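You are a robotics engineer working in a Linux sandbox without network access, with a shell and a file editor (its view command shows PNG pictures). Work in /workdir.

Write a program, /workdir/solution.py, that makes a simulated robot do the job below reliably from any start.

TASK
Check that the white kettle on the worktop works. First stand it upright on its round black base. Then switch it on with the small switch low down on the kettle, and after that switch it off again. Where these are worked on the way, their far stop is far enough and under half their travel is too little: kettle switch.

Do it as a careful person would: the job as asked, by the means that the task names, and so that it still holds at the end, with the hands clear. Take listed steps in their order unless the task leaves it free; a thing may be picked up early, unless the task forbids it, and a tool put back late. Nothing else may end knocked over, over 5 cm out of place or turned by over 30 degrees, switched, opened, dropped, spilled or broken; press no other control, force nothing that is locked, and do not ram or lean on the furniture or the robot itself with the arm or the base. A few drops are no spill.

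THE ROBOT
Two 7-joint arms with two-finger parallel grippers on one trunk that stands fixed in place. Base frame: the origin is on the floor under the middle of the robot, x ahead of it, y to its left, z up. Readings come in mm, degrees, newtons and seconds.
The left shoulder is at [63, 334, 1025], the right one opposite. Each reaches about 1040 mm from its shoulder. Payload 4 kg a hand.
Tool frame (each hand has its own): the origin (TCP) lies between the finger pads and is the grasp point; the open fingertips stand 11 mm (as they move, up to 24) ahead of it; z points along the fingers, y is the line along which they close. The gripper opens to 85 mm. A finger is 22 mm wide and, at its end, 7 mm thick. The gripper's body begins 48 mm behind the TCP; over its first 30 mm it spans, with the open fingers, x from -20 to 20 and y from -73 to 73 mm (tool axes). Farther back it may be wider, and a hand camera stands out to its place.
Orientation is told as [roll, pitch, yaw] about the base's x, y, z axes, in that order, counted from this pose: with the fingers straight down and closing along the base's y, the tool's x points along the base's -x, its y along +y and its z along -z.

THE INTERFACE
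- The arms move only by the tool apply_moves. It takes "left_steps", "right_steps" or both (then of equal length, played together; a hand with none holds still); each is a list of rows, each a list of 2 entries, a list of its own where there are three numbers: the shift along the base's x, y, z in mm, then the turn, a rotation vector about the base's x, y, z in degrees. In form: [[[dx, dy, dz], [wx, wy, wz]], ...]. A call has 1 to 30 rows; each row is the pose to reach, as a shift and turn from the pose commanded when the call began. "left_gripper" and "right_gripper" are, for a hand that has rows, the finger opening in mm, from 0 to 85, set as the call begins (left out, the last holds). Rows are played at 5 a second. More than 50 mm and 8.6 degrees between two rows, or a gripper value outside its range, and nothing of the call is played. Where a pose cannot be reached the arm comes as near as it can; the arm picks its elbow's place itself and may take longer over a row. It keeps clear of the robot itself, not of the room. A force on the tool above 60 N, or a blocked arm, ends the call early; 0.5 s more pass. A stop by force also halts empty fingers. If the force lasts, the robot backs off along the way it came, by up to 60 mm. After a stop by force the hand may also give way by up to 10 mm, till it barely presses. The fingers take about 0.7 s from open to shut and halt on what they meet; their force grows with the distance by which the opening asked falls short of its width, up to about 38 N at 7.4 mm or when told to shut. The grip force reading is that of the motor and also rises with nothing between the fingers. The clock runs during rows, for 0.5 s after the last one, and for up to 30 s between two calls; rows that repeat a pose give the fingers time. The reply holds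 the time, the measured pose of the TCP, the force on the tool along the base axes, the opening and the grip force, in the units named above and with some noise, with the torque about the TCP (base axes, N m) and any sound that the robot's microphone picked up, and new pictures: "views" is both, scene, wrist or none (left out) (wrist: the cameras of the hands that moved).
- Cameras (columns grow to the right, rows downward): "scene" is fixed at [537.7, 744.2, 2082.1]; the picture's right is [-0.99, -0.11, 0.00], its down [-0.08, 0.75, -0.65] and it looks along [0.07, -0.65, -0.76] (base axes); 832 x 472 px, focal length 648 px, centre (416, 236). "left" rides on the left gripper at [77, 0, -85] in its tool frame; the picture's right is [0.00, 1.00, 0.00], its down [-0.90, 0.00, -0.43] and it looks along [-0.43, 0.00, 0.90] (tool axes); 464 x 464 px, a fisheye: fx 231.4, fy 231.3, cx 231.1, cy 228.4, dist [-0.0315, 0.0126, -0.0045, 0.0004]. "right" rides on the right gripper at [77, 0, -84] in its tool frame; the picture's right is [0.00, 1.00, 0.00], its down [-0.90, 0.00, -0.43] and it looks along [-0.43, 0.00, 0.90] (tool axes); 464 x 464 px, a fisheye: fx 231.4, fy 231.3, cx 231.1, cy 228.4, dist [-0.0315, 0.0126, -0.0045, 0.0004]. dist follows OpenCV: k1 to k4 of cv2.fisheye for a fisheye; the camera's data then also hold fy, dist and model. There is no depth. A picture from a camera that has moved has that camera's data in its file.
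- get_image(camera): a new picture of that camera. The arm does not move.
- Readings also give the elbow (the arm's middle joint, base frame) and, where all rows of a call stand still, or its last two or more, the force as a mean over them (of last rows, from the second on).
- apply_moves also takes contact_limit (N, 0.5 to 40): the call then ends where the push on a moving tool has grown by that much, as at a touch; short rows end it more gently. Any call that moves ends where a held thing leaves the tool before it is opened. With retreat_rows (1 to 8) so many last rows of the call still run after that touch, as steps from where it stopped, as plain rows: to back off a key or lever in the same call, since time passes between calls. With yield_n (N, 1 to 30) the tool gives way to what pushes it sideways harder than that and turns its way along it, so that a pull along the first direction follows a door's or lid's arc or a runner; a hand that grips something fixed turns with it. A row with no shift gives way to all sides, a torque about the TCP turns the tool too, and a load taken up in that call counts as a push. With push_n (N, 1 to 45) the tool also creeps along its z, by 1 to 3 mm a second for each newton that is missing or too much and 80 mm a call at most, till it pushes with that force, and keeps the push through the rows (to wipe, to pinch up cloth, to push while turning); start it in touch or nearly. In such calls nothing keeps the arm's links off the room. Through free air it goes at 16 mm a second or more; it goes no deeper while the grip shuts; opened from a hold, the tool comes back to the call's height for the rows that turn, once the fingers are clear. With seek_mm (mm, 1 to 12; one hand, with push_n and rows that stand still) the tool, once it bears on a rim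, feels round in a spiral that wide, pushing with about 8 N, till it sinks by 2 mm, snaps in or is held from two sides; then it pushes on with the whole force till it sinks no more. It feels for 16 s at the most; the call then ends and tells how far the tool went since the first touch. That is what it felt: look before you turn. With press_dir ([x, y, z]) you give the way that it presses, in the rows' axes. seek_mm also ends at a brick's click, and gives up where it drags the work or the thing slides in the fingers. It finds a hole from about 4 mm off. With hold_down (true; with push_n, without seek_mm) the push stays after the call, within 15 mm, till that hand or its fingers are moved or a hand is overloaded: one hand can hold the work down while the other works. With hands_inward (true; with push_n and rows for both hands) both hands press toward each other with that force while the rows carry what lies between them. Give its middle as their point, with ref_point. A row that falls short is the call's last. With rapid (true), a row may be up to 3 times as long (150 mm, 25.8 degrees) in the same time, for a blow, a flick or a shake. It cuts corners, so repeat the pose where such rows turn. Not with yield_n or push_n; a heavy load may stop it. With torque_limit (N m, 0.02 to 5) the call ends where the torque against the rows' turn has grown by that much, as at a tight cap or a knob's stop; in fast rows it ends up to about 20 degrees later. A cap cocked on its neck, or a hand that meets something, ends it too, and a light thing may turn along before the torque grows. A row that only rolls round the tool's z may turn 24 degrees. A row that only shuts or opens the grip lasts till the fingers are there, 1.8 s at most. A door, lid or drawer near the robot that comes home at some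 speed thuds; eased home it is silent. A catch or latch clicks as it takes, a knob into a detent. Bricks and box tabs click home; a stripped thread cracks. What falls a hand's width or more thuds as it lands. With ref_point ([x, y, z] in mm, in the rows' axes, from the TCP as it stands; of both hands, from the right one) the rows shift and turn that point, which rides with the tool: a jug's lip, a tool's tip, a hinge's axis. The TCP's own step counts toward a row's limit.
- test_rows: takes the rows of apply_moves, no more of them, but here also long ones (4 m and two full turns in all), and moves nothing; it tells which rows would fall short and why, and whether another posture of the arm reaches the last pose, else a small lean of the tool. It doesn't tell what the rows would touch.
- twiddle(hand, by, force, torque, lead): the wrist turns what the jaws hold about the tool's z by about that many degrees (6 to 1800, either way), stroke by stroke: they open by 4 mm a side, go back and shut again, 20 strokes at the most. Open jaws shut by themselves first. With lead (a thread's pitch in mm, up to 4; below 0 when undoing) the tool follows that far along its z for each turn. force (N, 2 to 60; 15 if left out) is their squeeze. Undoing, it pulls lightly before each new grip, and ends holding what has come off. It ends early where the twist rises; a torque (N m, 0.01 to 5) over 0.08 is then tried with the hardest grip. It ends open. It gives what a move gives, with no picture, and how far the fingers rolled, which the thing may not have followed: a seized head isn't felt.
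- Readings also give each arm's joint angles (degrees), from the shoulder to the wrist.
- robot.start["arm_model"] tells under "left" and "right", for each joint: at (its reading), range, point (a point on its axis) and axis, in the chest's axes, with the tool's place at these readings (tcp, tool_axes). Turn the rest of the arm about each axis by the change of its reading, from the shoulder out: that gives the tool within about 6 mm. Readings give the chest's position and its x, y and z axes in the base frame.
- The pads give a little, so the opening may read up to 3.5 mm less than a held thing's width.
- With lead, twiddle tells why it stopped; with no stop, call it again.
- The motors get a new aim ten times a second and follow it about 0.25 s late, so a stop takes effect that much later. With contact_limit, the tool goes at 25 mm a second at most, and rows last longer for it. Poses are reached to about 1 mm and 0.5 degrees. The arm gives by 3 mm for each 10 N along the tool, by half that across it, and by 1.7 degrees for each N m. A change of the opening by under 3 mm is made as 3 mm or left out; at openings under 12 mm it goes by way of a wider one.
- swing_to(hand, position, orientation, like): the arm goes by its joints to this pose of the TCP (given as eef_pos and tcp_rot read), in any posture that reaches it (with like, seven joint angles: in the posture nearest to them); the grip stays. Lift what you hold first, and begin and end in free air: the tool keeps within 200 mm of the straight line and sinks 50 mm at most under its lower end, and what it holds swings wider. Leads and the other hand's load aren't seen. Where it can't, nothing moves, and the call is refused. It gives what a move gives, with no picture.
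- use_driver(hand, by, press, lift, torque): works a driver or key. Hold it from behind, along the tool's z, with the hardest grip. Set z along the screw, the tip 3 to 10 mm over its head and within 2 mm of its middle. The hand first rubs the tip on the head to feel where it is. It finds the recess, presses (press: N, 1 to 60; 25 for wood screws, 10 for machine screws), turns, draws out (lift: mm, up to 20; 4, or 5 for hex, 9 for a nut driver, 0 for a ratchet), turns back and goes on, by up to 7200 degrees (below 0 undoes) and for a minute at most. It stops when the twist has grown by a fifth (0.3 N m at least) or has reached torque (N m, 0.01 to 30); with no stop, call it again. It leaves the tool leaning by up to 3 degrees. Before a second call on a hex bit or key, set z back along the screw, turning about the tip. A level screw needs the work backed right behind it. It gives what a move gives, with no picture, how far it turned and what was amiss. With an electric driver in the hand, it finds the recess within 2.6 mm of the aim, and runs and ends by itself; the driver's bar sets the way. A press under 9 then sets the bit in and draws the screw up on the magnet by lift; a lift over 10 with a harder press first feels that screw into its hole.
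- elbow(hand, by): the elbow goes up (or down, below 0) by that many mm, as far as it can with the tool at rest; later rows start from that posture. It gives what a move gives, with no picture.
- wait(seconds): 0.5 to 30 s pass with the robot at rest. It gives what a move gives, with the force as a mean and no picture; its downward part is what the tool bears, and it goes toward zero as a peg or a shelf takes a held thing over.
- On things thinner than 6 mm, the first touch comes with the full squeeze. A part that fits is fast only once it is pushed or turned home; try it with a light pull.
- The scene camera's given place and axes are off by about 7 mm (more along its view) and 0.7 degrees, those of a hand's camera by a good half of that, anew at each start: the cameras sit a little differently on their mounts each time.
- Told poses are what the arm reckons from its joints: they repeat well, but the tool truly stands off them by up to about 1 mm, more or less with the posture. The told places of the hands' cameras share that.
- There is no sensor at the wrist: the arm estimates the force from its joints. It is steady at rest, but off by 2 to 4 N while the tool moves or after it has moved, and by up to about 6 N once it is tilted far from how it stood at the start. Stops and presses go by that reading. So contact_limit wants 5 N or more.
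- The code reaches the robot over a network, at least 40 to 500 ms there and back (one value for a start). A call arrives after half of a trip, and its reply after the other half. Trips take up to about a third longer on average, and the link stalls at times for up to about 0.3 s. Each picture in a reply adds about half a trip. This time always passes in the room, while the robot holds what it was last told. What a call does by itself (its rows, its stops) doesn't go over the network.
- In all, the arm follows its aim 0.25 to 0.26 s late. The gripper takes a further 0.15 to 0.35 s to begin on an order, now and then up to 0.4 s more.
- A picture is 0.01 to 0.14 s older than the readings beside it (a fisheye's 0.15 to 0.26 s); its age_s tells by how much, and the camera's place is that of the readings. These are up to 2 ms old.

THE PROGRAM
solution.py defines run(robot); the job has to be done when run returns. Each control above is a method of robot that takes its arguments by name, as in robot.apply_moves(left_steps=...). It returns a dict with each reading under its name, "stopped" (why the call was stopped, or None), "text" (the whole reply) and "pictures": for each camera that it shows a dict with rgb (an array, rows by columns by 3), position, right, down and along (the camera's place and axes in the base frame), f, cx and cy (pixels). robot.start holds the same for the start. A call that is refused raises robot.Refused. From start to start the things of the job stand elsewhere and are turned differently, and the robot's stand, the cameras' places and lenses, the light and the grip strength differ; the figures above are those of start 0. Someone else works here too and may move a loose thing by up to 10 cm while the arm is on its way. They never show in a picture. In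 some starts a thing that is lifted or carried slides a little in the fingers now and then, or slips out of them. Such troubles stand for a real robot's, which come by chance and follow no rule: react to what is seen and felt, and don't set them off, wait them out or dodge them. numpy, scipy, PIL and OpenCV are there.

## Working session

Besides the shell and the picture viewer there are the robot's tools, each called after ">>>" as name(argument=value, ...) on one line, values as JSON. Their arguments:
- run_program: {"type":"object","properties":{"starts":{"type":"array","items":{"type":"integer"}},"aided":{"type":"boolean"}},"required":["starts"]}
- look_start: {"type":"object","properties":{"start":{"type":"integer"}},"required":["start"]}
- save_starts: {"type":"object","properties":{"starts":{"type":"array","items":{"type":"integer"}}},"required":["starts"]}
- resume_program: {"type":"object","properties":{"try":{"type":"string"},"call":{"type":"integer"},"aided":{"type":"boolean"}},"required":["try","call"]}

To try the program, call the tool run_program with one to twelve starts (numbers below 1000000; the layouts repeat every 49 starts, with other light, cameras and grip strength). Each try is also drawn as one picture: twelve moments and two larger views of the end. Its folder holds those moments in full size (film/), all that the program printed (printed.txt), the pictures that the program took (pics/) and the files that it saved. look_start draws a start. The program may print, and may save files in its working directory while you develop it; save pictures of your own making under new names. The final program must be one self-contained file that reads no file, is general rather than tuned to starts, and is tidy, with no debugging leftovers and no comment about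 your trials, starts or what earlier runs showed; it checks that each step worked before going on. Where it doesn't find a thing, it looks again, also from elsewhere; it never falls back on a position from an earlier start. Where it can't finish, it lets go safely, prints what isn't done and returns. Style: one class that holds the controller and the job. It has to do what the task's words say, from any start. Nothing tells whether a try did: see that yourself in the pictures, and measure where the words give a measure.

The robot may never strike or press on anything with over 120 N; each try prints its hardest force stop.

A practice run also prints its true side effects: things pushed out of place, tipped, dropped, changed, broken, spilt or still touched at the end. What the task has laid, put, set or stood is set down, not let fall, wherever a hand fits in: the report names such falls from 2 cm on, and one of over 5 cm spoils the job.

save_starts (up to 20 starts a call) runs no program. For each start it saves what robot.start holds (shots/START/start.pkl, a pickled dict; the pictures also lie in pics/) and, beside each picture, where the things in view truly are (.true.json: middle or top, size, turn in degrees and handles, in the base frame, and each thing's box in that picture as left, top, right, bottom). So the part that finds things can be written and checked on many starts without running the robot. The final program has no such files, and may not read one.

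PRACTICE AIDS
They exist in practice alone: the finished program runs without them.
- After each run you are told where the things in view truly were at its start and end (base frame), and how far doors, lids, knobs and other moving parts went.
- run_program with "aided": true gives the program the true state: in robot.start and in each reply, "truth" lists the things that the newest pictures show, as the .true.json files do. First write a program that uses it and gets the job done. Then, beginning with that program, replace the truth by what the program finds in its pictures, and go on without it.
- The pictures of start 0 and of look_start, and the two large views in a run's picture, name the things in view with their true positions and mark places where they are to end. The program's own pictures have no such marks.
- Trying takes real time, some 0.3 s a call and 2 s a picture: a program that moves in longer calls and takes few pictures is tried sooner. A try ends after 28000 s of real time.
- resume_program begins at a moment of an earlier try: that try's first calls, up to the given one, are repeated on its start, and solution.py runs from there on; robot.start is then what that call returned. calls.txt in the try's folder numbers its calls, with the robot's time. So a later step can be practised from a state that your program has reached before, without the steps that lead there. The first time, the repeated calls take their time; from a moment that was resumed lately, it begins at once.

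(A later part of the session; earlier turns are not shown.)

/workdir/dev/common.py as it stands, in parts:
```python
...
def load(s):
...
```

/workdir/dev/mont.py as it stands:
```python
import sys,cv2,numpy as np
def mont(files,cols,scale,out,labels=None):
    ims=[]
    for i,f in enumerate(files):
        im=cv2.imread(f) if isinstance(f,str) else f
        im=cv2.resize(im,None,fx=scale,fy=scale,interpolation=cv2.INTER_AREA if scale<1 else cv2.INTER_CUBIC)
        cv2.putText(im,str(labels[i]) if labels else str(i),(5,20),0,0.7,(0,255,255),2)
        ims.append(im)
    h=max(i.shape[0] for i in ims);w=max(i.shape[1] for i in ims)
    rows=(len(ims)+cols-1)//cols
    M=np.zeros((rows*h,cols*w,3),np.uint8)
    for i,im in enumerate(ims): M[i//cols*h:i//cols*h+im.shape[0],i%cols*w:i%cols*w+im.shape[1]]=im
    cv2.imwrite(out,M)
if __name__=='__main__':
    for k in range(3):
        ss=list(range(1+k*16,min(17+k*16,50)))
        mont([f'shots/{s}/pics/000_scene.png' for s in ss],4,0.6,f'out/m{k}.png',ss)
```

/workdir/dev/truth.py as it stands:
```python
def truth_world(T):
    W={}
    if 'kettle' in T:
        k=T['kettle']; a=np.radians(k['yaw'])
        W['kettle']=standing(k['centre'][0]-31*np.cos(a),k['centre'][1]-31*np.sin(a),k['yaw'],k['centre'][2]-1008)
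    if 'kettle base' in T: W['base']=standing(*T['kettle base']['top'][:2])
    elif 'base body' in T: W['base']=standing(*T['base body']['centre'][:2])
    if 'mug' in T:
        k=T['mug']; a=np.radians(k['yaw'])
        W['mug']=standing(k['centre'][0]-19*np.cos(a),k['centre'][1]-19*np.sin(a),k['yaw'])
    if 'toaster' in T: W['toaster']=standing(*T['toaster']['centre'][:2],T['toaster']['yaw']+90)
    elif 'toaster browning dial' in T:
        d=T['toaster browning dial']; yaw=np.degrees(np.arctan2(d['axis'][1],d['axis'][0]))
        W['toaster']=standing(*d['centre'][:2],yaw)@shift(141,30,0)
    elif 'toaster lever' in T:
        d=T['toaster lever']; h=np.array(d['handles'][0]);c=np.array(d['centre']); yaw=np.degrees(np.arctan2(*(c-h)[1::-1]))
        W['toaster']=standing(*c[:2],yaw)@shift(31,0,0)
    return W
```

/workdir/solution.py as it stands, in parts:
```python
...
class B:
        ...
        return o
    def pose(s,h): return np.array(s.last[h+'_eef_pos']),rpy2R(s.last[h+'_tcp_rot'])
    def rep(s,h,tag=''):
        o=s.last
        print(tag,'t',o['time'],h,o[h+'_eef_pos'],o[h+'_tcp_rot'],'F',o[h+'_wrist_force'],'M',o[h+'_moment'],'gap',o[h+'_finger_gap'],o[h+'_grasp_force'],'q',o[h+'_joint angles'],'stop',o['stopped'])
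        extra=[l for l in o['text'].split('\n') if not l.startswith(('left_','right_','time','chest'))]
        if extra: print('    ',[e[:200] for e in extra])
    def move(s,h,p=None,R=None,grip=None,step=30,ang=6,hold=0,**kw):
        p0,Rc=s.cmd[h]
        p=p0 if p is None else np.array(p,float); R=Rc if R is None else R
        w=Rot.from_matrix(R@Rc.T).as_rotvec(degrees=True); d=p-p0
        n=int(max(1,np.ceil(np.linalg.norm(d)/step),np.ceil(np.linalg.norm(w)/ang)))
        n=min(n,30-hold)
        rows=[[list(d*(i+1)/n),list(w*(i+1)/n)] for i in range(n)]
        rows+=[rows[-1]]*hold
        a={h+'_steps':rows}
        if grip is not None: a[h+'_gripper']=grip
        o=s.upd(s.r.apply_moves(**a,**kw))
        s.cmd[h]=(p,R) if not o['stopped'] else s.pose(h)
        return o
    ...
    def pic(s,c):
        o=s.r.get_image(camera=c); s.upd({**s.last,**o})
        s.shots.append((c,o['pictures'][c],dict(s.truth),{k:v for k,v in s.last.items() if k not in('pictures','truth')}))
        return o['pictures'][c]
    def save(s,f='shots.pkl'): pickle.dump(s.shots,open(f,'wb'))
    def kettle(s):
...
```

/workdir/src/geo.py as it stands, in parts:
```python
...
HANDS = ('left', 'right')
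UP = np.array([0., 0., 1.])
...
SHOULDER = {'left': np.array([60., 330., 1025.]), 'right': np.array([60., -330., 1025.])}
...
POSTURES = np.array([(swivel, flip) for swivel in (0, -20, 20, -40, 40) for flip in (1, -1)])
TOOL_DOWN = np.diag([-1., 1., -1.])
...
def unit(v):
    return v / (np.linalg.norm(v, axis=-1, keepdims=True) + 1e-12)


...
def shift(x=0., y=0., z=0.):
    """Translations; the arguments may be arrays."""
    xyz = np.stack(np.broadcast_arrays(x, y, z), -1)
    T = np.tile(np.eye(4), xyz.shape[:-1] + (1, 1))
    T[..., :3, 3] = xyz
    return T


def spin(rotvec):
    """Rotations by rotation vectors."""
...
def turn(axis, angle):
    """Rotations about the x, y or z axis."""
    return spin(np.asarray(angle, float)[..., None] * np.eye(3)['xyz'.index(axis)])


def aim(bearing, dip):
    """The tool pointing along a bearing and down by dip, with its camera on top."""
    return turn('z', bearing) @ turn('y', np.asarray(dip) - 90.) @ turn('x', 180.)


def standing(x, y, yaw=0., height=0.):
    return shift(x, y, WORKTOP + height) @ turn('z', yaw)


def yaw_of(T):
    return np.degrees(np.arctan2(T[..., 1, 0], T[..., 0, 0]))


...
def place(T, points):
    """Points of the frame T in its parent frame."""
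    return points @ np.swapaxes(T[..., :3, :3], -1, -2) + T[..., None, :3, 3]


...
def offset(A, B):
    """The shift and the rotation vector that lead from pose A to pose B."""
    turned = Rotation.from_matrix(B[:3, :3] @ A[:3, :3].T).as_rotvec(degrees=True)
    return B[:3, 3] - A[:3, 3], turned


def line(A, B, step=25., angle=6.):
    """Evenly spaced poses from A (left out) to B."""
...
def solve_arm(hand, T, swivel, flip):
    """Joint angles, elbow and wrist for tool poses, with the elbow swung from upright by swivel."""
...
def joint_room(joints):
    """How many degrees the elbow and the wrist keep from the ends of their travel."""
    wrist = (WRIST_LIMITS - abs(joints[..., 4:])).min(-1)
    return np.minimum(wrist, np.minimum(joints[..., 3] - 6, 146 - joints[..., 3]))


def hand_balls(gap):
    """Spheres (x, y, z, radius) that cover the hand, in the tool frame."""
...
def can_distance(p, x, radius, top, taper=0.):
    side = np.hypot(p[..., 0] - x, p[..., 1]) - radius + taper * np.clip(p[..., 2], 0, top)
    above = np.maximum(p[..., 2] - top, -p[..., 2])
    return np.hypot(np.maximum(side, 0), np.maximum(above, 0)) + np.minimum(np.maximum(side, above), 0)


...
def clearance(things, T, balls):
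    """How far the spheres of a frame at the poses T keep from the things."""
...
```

```bash
cd /workdir; cat > dev/exp7.py <<'E'
import pickle
warnings.filterwarnings('ignore')
def rise(hand,T,height=1290.):
    arm=T[:3,3]-SHOULDER[hand]
    angle=np.degrees(np.arcsin(min(1,(height-SHOULDER[hand][2])/np.linalg.norm(arm)))-np.arcsin(arm[2]/np.linalg.norm(arm)))
    a=np.linspace(0,max(angle,1),max(2,int(angle/2.2)+2))[:,None]*unit(np.cross(arm,UP))
    return shift(*SHOULDER[hand])@spin(a)@shift(*-SHOULDER[hand])@T
def way_in(hand,G,back=45):
    P=G@shift(z=-back)
    return np.concatenate([rise(hand,P)[::-1],line(P,G,12)])
def posture(hand,path):
    q=solve_arm(hand,path[None],POSTURES[:,0,None,None],POSTURES[:,1,None])[0]
    room=joint_room(q).min(1); room[abs(np.diff(q[...,4:],axis=1)).max((1,2))>45]=-50
    i=np.argmax(np.minimum(room,30)-abs(POSTURES[:,0])*0.1)
    return room[i],q[i,0]
class E:
    def __init__(s,r): s.r=r; s.s=r.start; s.T={}; s.shots=[]; s.upd(r.start)
    def upd(s,o):
        s.s={**s.s,**o}
        for l in o['text'].split('\n'):
            if 'heard' in l: print('  >>',l)
        for x in o.get('truth') or []:
            n=x['name']
            if n=='kettle base' and 'top' not in x: n='base body'
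            s.T[n]=x
        return o
    def tool(s,h):
        T=np.eye(4); T[:3,3]=s.s[h+'_eef_pos']; T[:3,:3]=Rotation.from_euler('xyz',s.s[h+'_tcp_rot'],degrees=True).as_matrix()@TOOL_DOWN; return T
    def follow(s,h,path,gap=None,**kw):
        for i in range(0,len(path),30):
            A=s.tool(h); a={h+'_steps':[[list(map(float,v)) for v in offset(A,B)] for B in path[i:i+30]]}
            if gap is not None: a[h+'_gripper']=gap
            o=s.upd(s.r.apply_moves(**a,**kw))
            if o['stopped']: print('STOP',o['stopped']); return False
        return True
    def grip(s,h,gap): return s.follow(h,[s.tool(h)]*4,gap)
    def swing(s,h,T,q):
        s.upd(s.r.swing_to(hand=h,position=list(map(float,T[:3,3])),orientation=list(map(float,Rotation.from_matrix(T[:3,:3]@TOOL_DOWN).as_euler('xyz',degrees=True))),like=list(map(float,q))))
    def pic(s,c):
        o=s.upd(s.r.get_image(camera=c)); s.shots.append((c,o['pictures'][c],dict(s.T),{k:v for k,v in s.s.items() if k not in('pictures','truth')}))
    def rep(s,h,tag,want=None):
        s.pic('scene'); K=truth_world(s.T)['kettle']; o=s.s
        print(tag,'K',K[:3,3].round(),yaw_of(K).round(),'tilt',s.T['kettle']['tilt'],'' if want is None else ('want',want[:2,3].round(),yaw_of(want).round()),'F',o[h+'_wrist_force'],'M',o[h+'_moment'],'gap',o[h+'_finger_gap'],'q',np.round(o[h+'_joint angles']))
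        return K
def grasp(r,al,be,roll): return shift(r,0,180)@turn('x',be)@aim(180,al)@turn('z',roll)
def pusher(sg,b,d,roll):
    R=aim(sg*b,d)@turn('z',roll); P=shift(100,-sg*np.arange(60,0,-1.),180-8*np.sin(np.radians(d)))@R@shift(z=-20)
    c=clearance({'kettle':np.eye(4)},P,hand_balls(0)); i=np.argmax(c<0)
    return P[i]
def run(robot):
    e=E(robot); K=truth_world(e.T)['kettle']; y=round(float(yaw_of(K)))
    def stroke(h,G,Ks,gap,side=0):
        path=Ks@G; G0=shift(y=0)@Ks[0]@shift(y=-side*10)@G
        win=way_in(h,G0); room,q=posture(h,np.concatenate([win,path]))
        print('room',room.round(),q.round(),'clear',clearance({'kettle':Ks[0]},win,hand_balls(gap)).min().round())
        e.swing(h,win[0],q); e.pic(h); e.follow(h,win[1:],gap); e.pic(h); e.rep(h,'at')
        if gap: e.grip(h,0); e.rep(h,'grip')
        for i in range(1,len(path),6):
            e.follow(h,path[i:i+6]); K=e.rep(h,'go',Ks[min(i+5,len(Ks)-1)])
        if gap: e.grip(h,gap)
        e.follow(h,way_in(h,shift(*(-side*10*Ks[-1][:3,1]))@e.tool(h))[::-1][1:]); e.pic(h)
        return e.rep(h,'off')
    def about(K,a,c=0): return K@shift(c)@turn('z',np.linspace(0,a,int(abs(a)/4)+1))@shift(-c)
    if y==-11:
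        Ks=about(K,-48); Ks=np.concatenate([Ks,line(Ks[-1],Ks[-1]@shift(y=48),8)]);Ks=np.concatenate([Ks,line(Ks[-1],Ks[-1]@shift(x=-48),8)]);Ks=np.concatenate([Ks,line(Ks[-1],Ks[-1]@shift(x=48),8)])
        K=stroke('right',grasp(103,90,0,0),Ks,50)
        K=stroke('right',pusher(-1,40,70,0),about(K,-72,-35),0,-1)
    if y==44:
        K=stroke('left',grasp(88,60,-75,0),about(K,72),50)
    if y==4:
        K=stroke('right',pusher(1,35,35,0),about(K,48,-35),0,1)
        K=stroke('left',pusher(1,-40,50,0),about(K,48,-35),0,1)
    pickle.dump(e.shots,open('shots.pkl','wb'))
E
cat src/geo.py dev/truth.py dev/exp7.py > solution.py
cat > /tmp/v.py <<'E'
import sys,time; sys.path.insert(0,'dev')
from common import load
exec(open('solution.py').read())
def about(K,a,c=0): return K@shift(c)@turn('z',np.linspace(0,a,int(abs(a)/4)+1))@shift(-c)
def chk(h,G,Ks,gap,W):
    win=way_in(h,Ks[0]@G); P=np.concatenate([win,Ks@G]); print(h,posture(h,P),clearance(W,P,hand_balls(gap)).min().round(),clearance({'kettle':Ks[0]},win,hand_balls(gap)).min().round(),G[:3,3].round()); return Ks[-1]
d,T=load(42); W=truth_world(T); K=W.pop('kettle')
K=chk('right',grasp(103,90,0,0),about(K,-48),50,W)@shift(y=48)
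chk('right',pusher(-1,40,70,0),about(K,-72,-35),0,W)
chk('right',pusher(-1,120,50,0),about(K,-72,-35),0,W)
d,T=load(2); W=truth_world(T); K=W.pop('kettle')
chk('left',grasp(88,60,-75,0),about(K,72),50,W)
d,T=load(30); W=truth_world(T); K=W.pop('kettle'); W['toaster']=standing(907,-220)
K=chk('right',pusher(1,35,35,0),about(K,48,-35),0,W)
for b in (-40,-70,-100,-130):
  for dd in (30,50): print(b,dd,end=' ');chk('left',pusher(1,b,dd,0),about(K,48,-35),0,W)
E
python3 /tmp/v.py
```

```text
right (np.float64(-5.682370731815112), array([ 2.54470262e+01,  4.25069926e+01, -0.00000000e+00,  6.04034549e-01,
        1.14859885e-14,  1.22682371e+02,  1.43552974e+02])) 196.0 12.0 [103.   0. 180.]
right (np.float64(-22.537996703852627), array([  32.54071784,   47.08476719,  -20.08195322,    0.60403455,
       -137.79736982, -130.81723422,   61.16536424])) 223.0 -0.0 [ 95.  28. 191.]
right (np.float64(-31.723150126154792), array([ 1.61600028e+01,  5.46145177e+01,  3.70056366e-13,  6.04034549e-01,
       -2.09655819e+01,  1.48723150e+02,  1.50802718e+02])) 243.0 -1.0 [106.  33. 189.]
left (np.float64(25.679204012781742), array([ -7.71321141,  50.50468914,   0.        ,  34.36900823,
        96.38297963, -83.14926932,  -1.17494919])) 80.0 5.0 [ 88.   0. 180.]
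right (np.float64(-5.395965451164557), array([ 6.18733046e+00,  3.33948964e+01,  2.85964736e-15,  4.92681196e+01,
       -4.23965972e+01,  4.32313738e+01,  5.19835931e+01])) -1.0 -3.0 [ 87. -69. 187.]
-40 30 left (np.float64(-5.395965451163351), array([ 34.54014361,  34.97071256,   0.        ,  50.68230047,
        59.36680676,  49.17377496, -72.30076352])) 117.0 -31.0 [ 87. -49. 186.]
-40 50 left (np.float64(-5.395965451164557), array([ 2.91202459e+01,  5.20847482e+01, -3.82418155e-13,  6.04034549e-01,
        2.66019024e+01,  8.44408893e+01, -3.52872566e+01])) 132.0 -4.0 [ 90. -52. 189.]
-70 30 left (np.float64(53.83713006068363), array([ 1.77610437e+01,  2.45745224e+01,  2.03945206e-15,  6.96336538e+01,
       -9.11516262e-01,  1.35937798e+01,  9.89015646e-01])) 124.0 -11.0 [ 94. -44. 186.]
-70 50 left (np.float64(16.28208877113301), array([ 1.72675160e+01,  3.73157321e+01,  5.35439181e-15,  2.93365656e+01,
       -5.62206044e-01,  6.22292982e+01,  7.95935357e-01])) 129.0 -0.0 [ 96. -32. 189.]
-100 30 left (np.float64(36.89906572638083), array([-10.84496777,  36.9536915 , -28.2983466 ,  50.27945195,
       -35.52645919,  42.46890785,  63.28709029])) 95.0 -5.0 [103. -43. 186.]
-100 50 left (np.float64(-5.395965451163954), array([ 5.77372780e+00,  5.14925568e+01, -4.81928145e-14,  6.04034549e-01,
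       -2.72532297e+01,  8.52022806e+01,  3.59397048e+01])) 127.0 -0.0 [102. -32. 189.]
-130 30 left (np.float64(-5.395965451163351), array([-5.41152090e+00,  6.06587741e+01, -1.73047883e-13,  6.04034549e-01,
       -6.32271825e+01,  9.18718315e+01,  7.07244563e+01])) 79.0 -0.0 [111. -44. 186.]
-130 50 left (np.float64(-5.395965451163954), array([ -0.40781908,  54.67788002,   0.        ,   0.60403455,
       -42.6233179 , 100.3137991 ,  64.67151649])) 118.0 -1.0 [108. -20. 189.]
```

```bash
cd /workdir; python3 - <<'E'
s=open('dev/exp7.py').read()
i=s.index('def grasp(')
s=s[:i]+'''
def grasps():
    N=np.array([(r,al,be,roll) for r in (86,96,106) for al in range(0,131,10) for be in range(-90,91,15) for roll in (0,180)])
    G=shift(N[:,0],0,180)@turn('x',N[:,2])@aim(180,N[:,1])@turn('z',N[:,3])
    K={'kettle':np.eye(4)}
    ok=(clearance(K,G,hand_balls(50))>3)&(clearance(K,G@shift(z=-20),hand_balls(50))>3)
    b=hand_balls(24); p=place(G,b[:,:3]); ok&=(can_distance(p,0,78,206,0.09)-b[:,3]).min(-1)>1
    return G[ok],N[ok]
def pushers(sg):
    N=np.array([(r,z,sg*b,d,roll) for r,z in((100,180),(122,130)) for b in range(-30,211,15) for d in range(5,90,15) for roll in (0,90,180,270)])
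    P=shift(N[:,0],-sg*np.arange(34,9,-2.)[:,None],N[:,1])@aim(N[:,2],N[:,3])@turn('z',N[:,4])@shift(z=-14)
    b=hand_balls(0); tip=b[:,2]>0; K={'kettle':np.eye(4)}
    c=clearance(K,P,b[tip]); i=np.argmax(c<0,0); P=P[i,np.arange(len(N))]
    ok=(i>0)&(clearance(K,P,b[b[:,2]<-15])>5)&(clearance(K,shift(y=-sg*10)@P@shift(z=-25),b)>5)
    return P[ok],N[ok]
def about(K,a,c=0): return K@shift(c)@turn('z',np.linspace(0,a,int(abs(a)/4)+1))@shift(-c)
def choose(h,fam,Ks,gap,W,side=0,pref=lambda n:0):
    best=(-1e9,)
    for G,n in zip(*fam):
        if min(np.linalg.norm((k@G@shift(z=-309.5))[:3,3]-SHOULDER[h])<730 for k in Ks[[0,-1]])==0: continue
        win=way_in(h,Ks[0]@shift(y=-side*10)@G,35); P=np.concatenate([win,Ks@G]); room=posture(h,P)[0]
        if room<5 or clearance(W,P,hand_balls(gap)).min()<8 or clearance({'kettle':Ks[0]},win,hand_balls(gap)).min()<2: continue
        sc=min(room,20)+pref(n)
        if sc>best[0]: best=(sc,G,n,room)
    print(h,best[2:]); return best[1] if len(best)>1 else None
def run(robot):
    e=E(robot); W=truth_world(e.T); K=W.pop('kettle'); y=round(float(yaw_of(K)))
    if y==4: W['toaster']=standing(907,-220)
    def stroke(h,fam,Ks,gap,side=0,pref=lambda n:0):
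        G=choose(h,fam,Ks,gap,W,side,pref)
        if G is None: return Ks[0]
        path=Ks@G; G0=Ks[0]@shift(y=-side*10)@G
        win=way_in(h,G0,35); room,q=posture(h,np.concatenate([win,path]))
        e.swing(h,win[0],q); e.pic(h); e.follow(h,win[1:],gap); e.pic(h); e.rep(h,'at')
        if gap: e.grip(h,0); e.rep(h,'grip')
        for i in range(0,len(path)-1,6):
            e.follow(h,path[i+1:i+7]); K=e.rep(h,'go',Ks[min(i+6,len(Ks)-1)])
        if gap: e.grip(h,gap)
        e.follow(h,way_in(h,shift(*(-side*10*Ks[-1][:3,1]))@e.tool(h),35)[::-1][1:]); e.pic(h)
        K=e.rep(h,'off')
        P=shift(420,300*(1 if h=='left' else -1),1300)@aim(0,40); e.swing(h,P,posture(h,np.array([P,P]))[1])
        return K
    if y==-11:
        Ks=about(K,-48); Ks=np.concatenate([Ks,line(Ks[-1],Ks[-1]@shift(y=-48),8)]);Ks=np.concatenate([Ks,line(Ks[-1],Ks[-1]@shift(x=-48),8)]);Ks=np.concatenate([Ks,line(Ks[-1],Ks[-1]@shift(x=48),8)])
        K=stroke('right',grasps(),Ks,50,0,lambda n:-abs(n[2])/5)
        K=stroke('right',pushers(-1),about(K,-72,-35),0,-1,lambda n:n[1]/5)
    if y==44:
        K=stroke('left',grasps(),about(K,72),50,0,lambda n:abs(n[2])/5)
    if y==4:
        K=stroke('right',pushers(1),about(K,48,-35),0,1)
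        K=stroke('left',pushers(1),about(K,48,-35),0,1)
    pickle.dump(e.shots,open('shots.pkl','wb'))
'''
open('dev/exp7.py','w').write(s)
E
cat src/geo.py dev/truth.py dev/exp7.py > solution.py
cat > /tmp/v.py <<'E'
import sys,time; sys.path.insert(0,'dev')
from common import load
exec(open('solution.py').read())
print(len(grasps()[0]),len(pushers(1)[0]))
d,T=load(42); W=truth_world(T); K=W.pop('kettle')
Ks=about(K,-48); Ks=np.concatenate([Ks,line(Ks[-1],Ks[-1]@shift(y=-48),8)]);Ks=np.concatenate([Ks,line(Ks[-1],Ks[-1]@shift(x=-48),8)]);Ks=np.concatenate([Ks,line(Ks[-1],Ks[-1]@shift(x=48),8)])
choose('right',grasps(),Ks,50,W,0,lambda n:-abs(n[2])/5)
choose('right',pushers(-1),about(Ks[-1],-72,-35),0,W,-1,lambda n:n[1]/5)
d,T=load(2); W=truth_world(T); K=W.pop('kettle')
choose('left',grasps(),about(K,72),50,W,0,lambda n:abs(n[2])/5)
d,T=load(30); W=truth_world(T); K=W.pop('kettle'); W['toaster']=standing(907,-220)
for a in (20,32,48):
  for h in HANDS:
    for sg in (1,-1): print(a,sg,end=' ');choose(h,pushers(sg),about(K,sg*a,-35),0,W,sg)
choose('left',pushers(1),about(about(K,48,-35)[-1],48,-35),0,W,1)
E
python3 /tmp/v.py
```

```text
449 408
right (array([ 86, 110,   0, 180]), np.float64(22.79591555885787))
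right (array([100, 180,  30,  80,   0]), np.float64(22.50559099945184))
left (array([ 86,  80, -90,   0]), np.float64(38.33121085891301))
20 1 left ()
20 -1 left ()
20 1 right ()
20 -1 right ()
32 1 left ()
32 -1 left ()
32 1 right ()
32 -1 right ()
48 1 left ()
48 -1 left ()
48 1 right ()
48 -1 right ()
left ()
```

>>> run_program(starts=[42,2], aided=true)

```text
start 42: the program ran to its end; ended at 63 s after 39 calls; force stops 0; side effects: kettle tipped; spilled 70 ml or g; something was spilt; picture: runs/011_start42/film.png
truly, at the start (base frame, mm): kettle middle [572.0, -39.0, 1008.0], turned -11.0 degrees; kettle base top [957.0, 167.0, 927.0], turned 104.0 degrees; kettle switch middle [578.0, -138.0, 932.0], turned to -0.0 degrees (shut 0.0, open 14.0); kettle lid middle [545.0, -33.0, 1109.0], turned to -0.0 degrees (shut 0.0, open 82.0); mug middle [586.0, 211.0, 957.0], turned 165.0 degrees
truly, at the end (base frame, mm): kettle middle [358.0, -200.0, 102.0], turned -76.0 degrees; kettle base top [957.0, 167.0, 927.0], turned 104.0 degrees; mug middle [586.0, 211.0, 957.0], turned 165.0 degrees
truly, parts that move: kettle switch turns from 0 (shut) to 14 (open) degrees: -0 at the start, -0 to -0 on the way, -0 at the end; kettle lid turns from 0 (shut) to 82 (open) degrees: -0 at the start, -0 to -0 on the way, 0 at the end; toaster lever slides from 0 (shut) to 76 (open) mm: -0 at the start, -0 to -0 on the way, -0 at the end; toaster browning dial turns from 0 (shut) to 250 (open) degrees: 100 at the start, 100 to 100 on the way, 100 at the end; top pantry unit drawer slides from 0 (shut) to 475 (open) mm: 0 at the start, 0 to 0 on the way, 0 at the end; toaster cancel button slides from 0 (shut) to 2 (open) mm: -0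 at the start, -0 to -0 on the way, -0 at the end
right (array([ 86, 110,   0, 180]), np.float64(22.79591555885787))
at K [542. -33. 910.] -11.0 tilt 0  F [-0.9, 0.1, 2.6] M [0.15, -0.09, 0.19] gap 50.5 q [ 34.  35.   2.  54.  13.  77. -45.]
grip K [542. -33. 910.] -11.0 tilt 0  F [-0.6, -0.4, 2.2] M [0.27, -0.25, 0.33] gap 23.5 q [ 34.  34.   2.  54.  13.  77. -45.]
go K [541. -33. 910.] -35.0 tilt 0 ('want', array([542., -33.]), np.float64(-35.0)) F [-1.2, 0.9, 1.3] M [-0.01, -0.06, 0.03] gap 23.5 q [ 37.  35.   8.  53.  13.  84. -66.]
go K [541. -34. 910.] -58.0 tilt 0 ('want', array([542., -33.]), np.float64(-59.0)) F [0.2, -0.1, 0.8] M [0.34, 0.15, 0.29] gap 23.5 q [ 40.  37.  14.  50.  12.  93. -86.]
go K [511. -54. 910.] -62.0 tilt 0 ('want', array([506., -54.]), np.float64(-59.0)) F [3.5, 3.0, 0.6] M [0.07, 0.01, -0.52] gap 24.8 q [ 40.  30.  12.  61.  14.  89. -90.]
go K [485. -33. 910.] -59.0 tilt 0 ('want', array([483., -28.]), np.float64(-59.0)) F [3.5, -4.9, 5.7] M [0.47, -0.03, 0.01] gap 23.5 q [ 44.  29.  12.  63.  14.  89. -93.]
go K [487. -37. 911.] -58.0 tilt 1 ('want', array([490., -40.]), np.float64(-59.0)) F [-2.9, 4.2, 8.5] M [-0.05, -0.33, -0.02] gap 23.5 q [ 43.  29.  12.  62.  14.  89. -91.]
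go K [497. -52. 914.] -59.0 tilt 7 ('want', array([500., -58.]), np.float64(-59.0)) F [-2.6, 3.0, 6.7] M [0.2, 0.01, 0.09] gap 23.5 q [ 40.  29.  12.  63.  14.  88. -89.]
off K [494. -47. 910.] -58.0 tilt 0  F [1.2, 0.3, 1.3] M [0.12, 0.09, 0.01] gap 50.5 q [ 48.  10.  12.  58.  22.  95. -94.]
right (array([100, 180,  30,  80,   0]), np.float64(22.46299769450914))
at K [494. -47. 910.] -58.0 tilt 0  F [0.8, 0.4, 2.7] M [0.13, 0.1, 0.09] gap 0.0 q [ 27.  30.  -0.  56.   8.  88. -56.]
go K [340. -64. 787.] -74.0 tilt 59 ('want', array([480., -52.]), np.float64(-82.0)) F [-0.2, 0.5, 1.9] M [-0.01, -0.04, 0.03] gap 0.0 q [ 31.  23.   5.  68.   8.  88. -79.]
  >> heard: thud
go K [ 352. -170.    4.] -76.0 tilt 40 ('want', array([465., -51.]), np.float64(-106.0)) F [1.4, -0.9, 0.6] M [0.29, 0.19, -0.01] gap 0.0 q [  37.   19.    9.   74.    7.   90. -104.]
go K [ 351. -170.    4.] -76.0 tilt 40 ('want', array([453., -44.]), np.float64(-130.0)) F [1.0, -0.7, 1.2] M [0.24, -0.03, 0.03] gap 0.0 q [  43.   17.   11.   77.    4.   93. -132.]
off K [ 351. -170.    4.] -76.0 tilt 40  F [0.3, -0.1, 0.2] M [0.15, -0.11, 0.03] gap 0.0 q [  47.   -6.    7.   69.   11.  101. -138.]

start 2: the program crashed; ended at 1 s after 1 calls; force stops 0; side effects: none; picture: runs/011_start2/film.png
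truly, at the start (base frame, mm): kettle middle [782.0, 24.0, 1008.0], turned 44.0 degrees; kettle base top [788.0, 312.0, 927.0], turned -169.0 degrees; kettle switch middle [866.0, -30.0, 932.0], turned to -0.0 degrees (shut 0.0, open 14.0); mug middle [588.0, 258.0, 957.0], turned 165.0 degrees; kettle lid middle [761.0, 5.0, 1109.0], turned to -0.0 degrees (shut 0.0, open 82.0)
truly, at the end (base frame, mm): kettle middle [782.0, 24.0, 1008.0], turned 44.0 degrees; kettle base top [788.0, 312.0, 927.0], turned -169.0 degrees; kettle switch middle [866.0, -30.0, 932.0], turned to -0.0 degrees (shut 0.0, open 14.0); mug middle [588.0, 258.0, 957.0], turned 165.0 degrees; kettle lid middle [761.0, 5.0, 1109.0], turned to -0.0 degrees (shut 0.0, open 82.0)
truly, parts that move: kettle switch turns from 0 (shut) to 14 (open) degrees: -0 at the start, -0 to -0 on the way, -0 at the end; kettle lid turns from 0 (shut) to 82 (open) degrees: -0 at the start, -0 to -0 on the way, -0 at the end
left (array([ 86,  80, -90,   0]), np.float64(38.33121085891301))
Traceback (most recent call last):
  File "solution.py", line 331, in run
    K=stroke('left',grasps(),about(K,72),50,0,lambda n:abs(n[2])/5)
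  File "solution.py", line 317, in stroke
    e.swing(h,win[0],q); e.pic(h); e.follow(h,win[1:],gap); e.pic(h); e.rep(h,'at')
    ~~~~~~~^^^^^^^^^^^^
  File "solution.py", line 277, in swing
    s.upd(s.r.swing_to(hand=h,position=list(map(float,T[:3,3])),orientation=list(map(float,Rotation.from_matrix(T[:3,:3]@TOOL_DOWN).as_euler('xyz',degrees=True))),like=list(map(float,q))))
          ~~~~~~~~~~~~^^^^^^^^^^^^^^^^^^^^^^^^^^^^^^^^^^^^^^^^^^^^^^^^^^^^^^^^^^^^^^^^^^^^^^^^^^^^^^^^^^^^^^^^^^^^^^^^^^^^^^^^^^^^^^^^^^^^^^^^^^^^^^^^^^^^^^^^^^^^^^^^^^^^^^^^^^^^^^^^^^^^^
Refused: it found no way there; nothing moved
```

```bash
cd /workdir; cat > /tmp/v.py <<'E'
import pickle,sys
sys.path.insert(0,'dev')
from common import *
ims=[];lab=[]
for f in ('004_start9','005_start9','007_start36','008_start36','011_start42'):
    S=pickle.load(open(f'runs/{f}/shots.pkl','rb'))
    print(f,[(i,c[0],int(np.linalg.norm(np.array(p['position'])-T['kettle']['centre']))) for i,(c,p,T,r) in enumerate(S) if c!='scene'])
for f,ii in (('011_start42',(0,1,10)),('007_start36',(0,1,2))):
    S=pickle.load(open(f'runs/{f}/shots.pkl','rb'))
    for i in ii:
        ims.append((255*(S[i][1]['rgb'][...,::-1]/255.)**0.7).astype(np.uint8)); lab.append(f'{f} {i}')
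mont(ims,3,1.3,'out/a.png',lab)
E
python3 /tmp/v.py
```

```text
004_start9 [(0, 'l', 354), (1, 'r', 315), (2, 'r', 258), (3, 'r', 192), (4, 'r', 192), (6, 'l', 353), (7, 'l', 350), (8, 'l', 347), (9, 'l', 345), (10, 'l', 343), (11, 'l', 340), (13, 'r', 200)]
005_start9 [(0, 'l', 352), (1, 'l', 353), (2, 'l', 351), (3, 'l', 346), (4, 'l', 333), (5, 'l', 317), (6, 'l', 351), (7, 'l', 354), (8, 'l', 354), (9, 'l', 352), (10, 'l', 348), (11, 'l', 341), (12, 'l', 334), (13, 'l', 354), (14, 'l', 355), (15, 'l', 355), (16, 'l', 355), (17, 'l', 350), (18, 'l', 345), (19, 'l', 337), (20, 'l', 355), (21, 'l', 355), (22, 'l', 355), (23, 'l', 354), (24, 'l', 350), (25, 'l', 342), (26, 'l', 328), (27, 'l', 355), (28, 'l', 355)]
007_start36 [(0, 'l', 393), (1, 'l', 393), (2, 'r', 208), (3, 'l', 364), (4, 'r', 208), (5, 'l', 405), (6, 'l', 408), (7, 'l', 410), (8, 'l', 413), (9, 'l', 415), (10, 'l', 415), (11, 'l', 416), (12, 'r', 284), (13, 'l', 215), (14, 'l', 138), (15, 'r', 283), (16, 'r', 283), (17, 'r', 283), (18, 'r', 283), (19, 'r', 283), (20, 'r', 283), (21, 'r', 283), (22, 'r', 283), (23, 'r', 284), (24, 'r', 284), (25, 'r', 284), (26, 'r', 284), (27, 'r', 284), (28, 'r', 284), (29, 'r', 284), (30, 'r', 283), (31, 'r', 283), (32, 'r', 283), (33, 'r', 283), (34, 'r', 283), (35, 'r', 282), (36, 'l', 216)]
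008_start36 [(0, 'l', 215), (1, 'r', 284), (2, 'l', 148), (3, 'l', 141), (4, 'l', 139), (5, 'l', 139), (6, 'l', 140), (7, 'l', 136), (8, 'l', 135), (9, 'l', 136), (10, 'l', 136), (11, 'l', 136), (12, 'l', 137), (13, 'l', 137), (14, 'l', 137), (15, 'l', 137), (16, 'l', 147), (17, 'l', 183), (18, 'l', 137), (19, 'l', 138), (20, 'l', 134), (21, 'l', 131), (22, 'l', 128), (23, 'l', 125), (24, 'l', 122), (25, 'l', 119), (26, 'l', 116), (27, 'l', 115), (28, 'l', 116), (29, 'l', 117), (30, 'l', 118), (31, 'l', 191)]
011_start42 [(0, 'r', 396), (1, 'r', 211), (10, 'r', 401), (12, 'r', 398), (13, 'r', 234), (18, 'r', 1262)]
```

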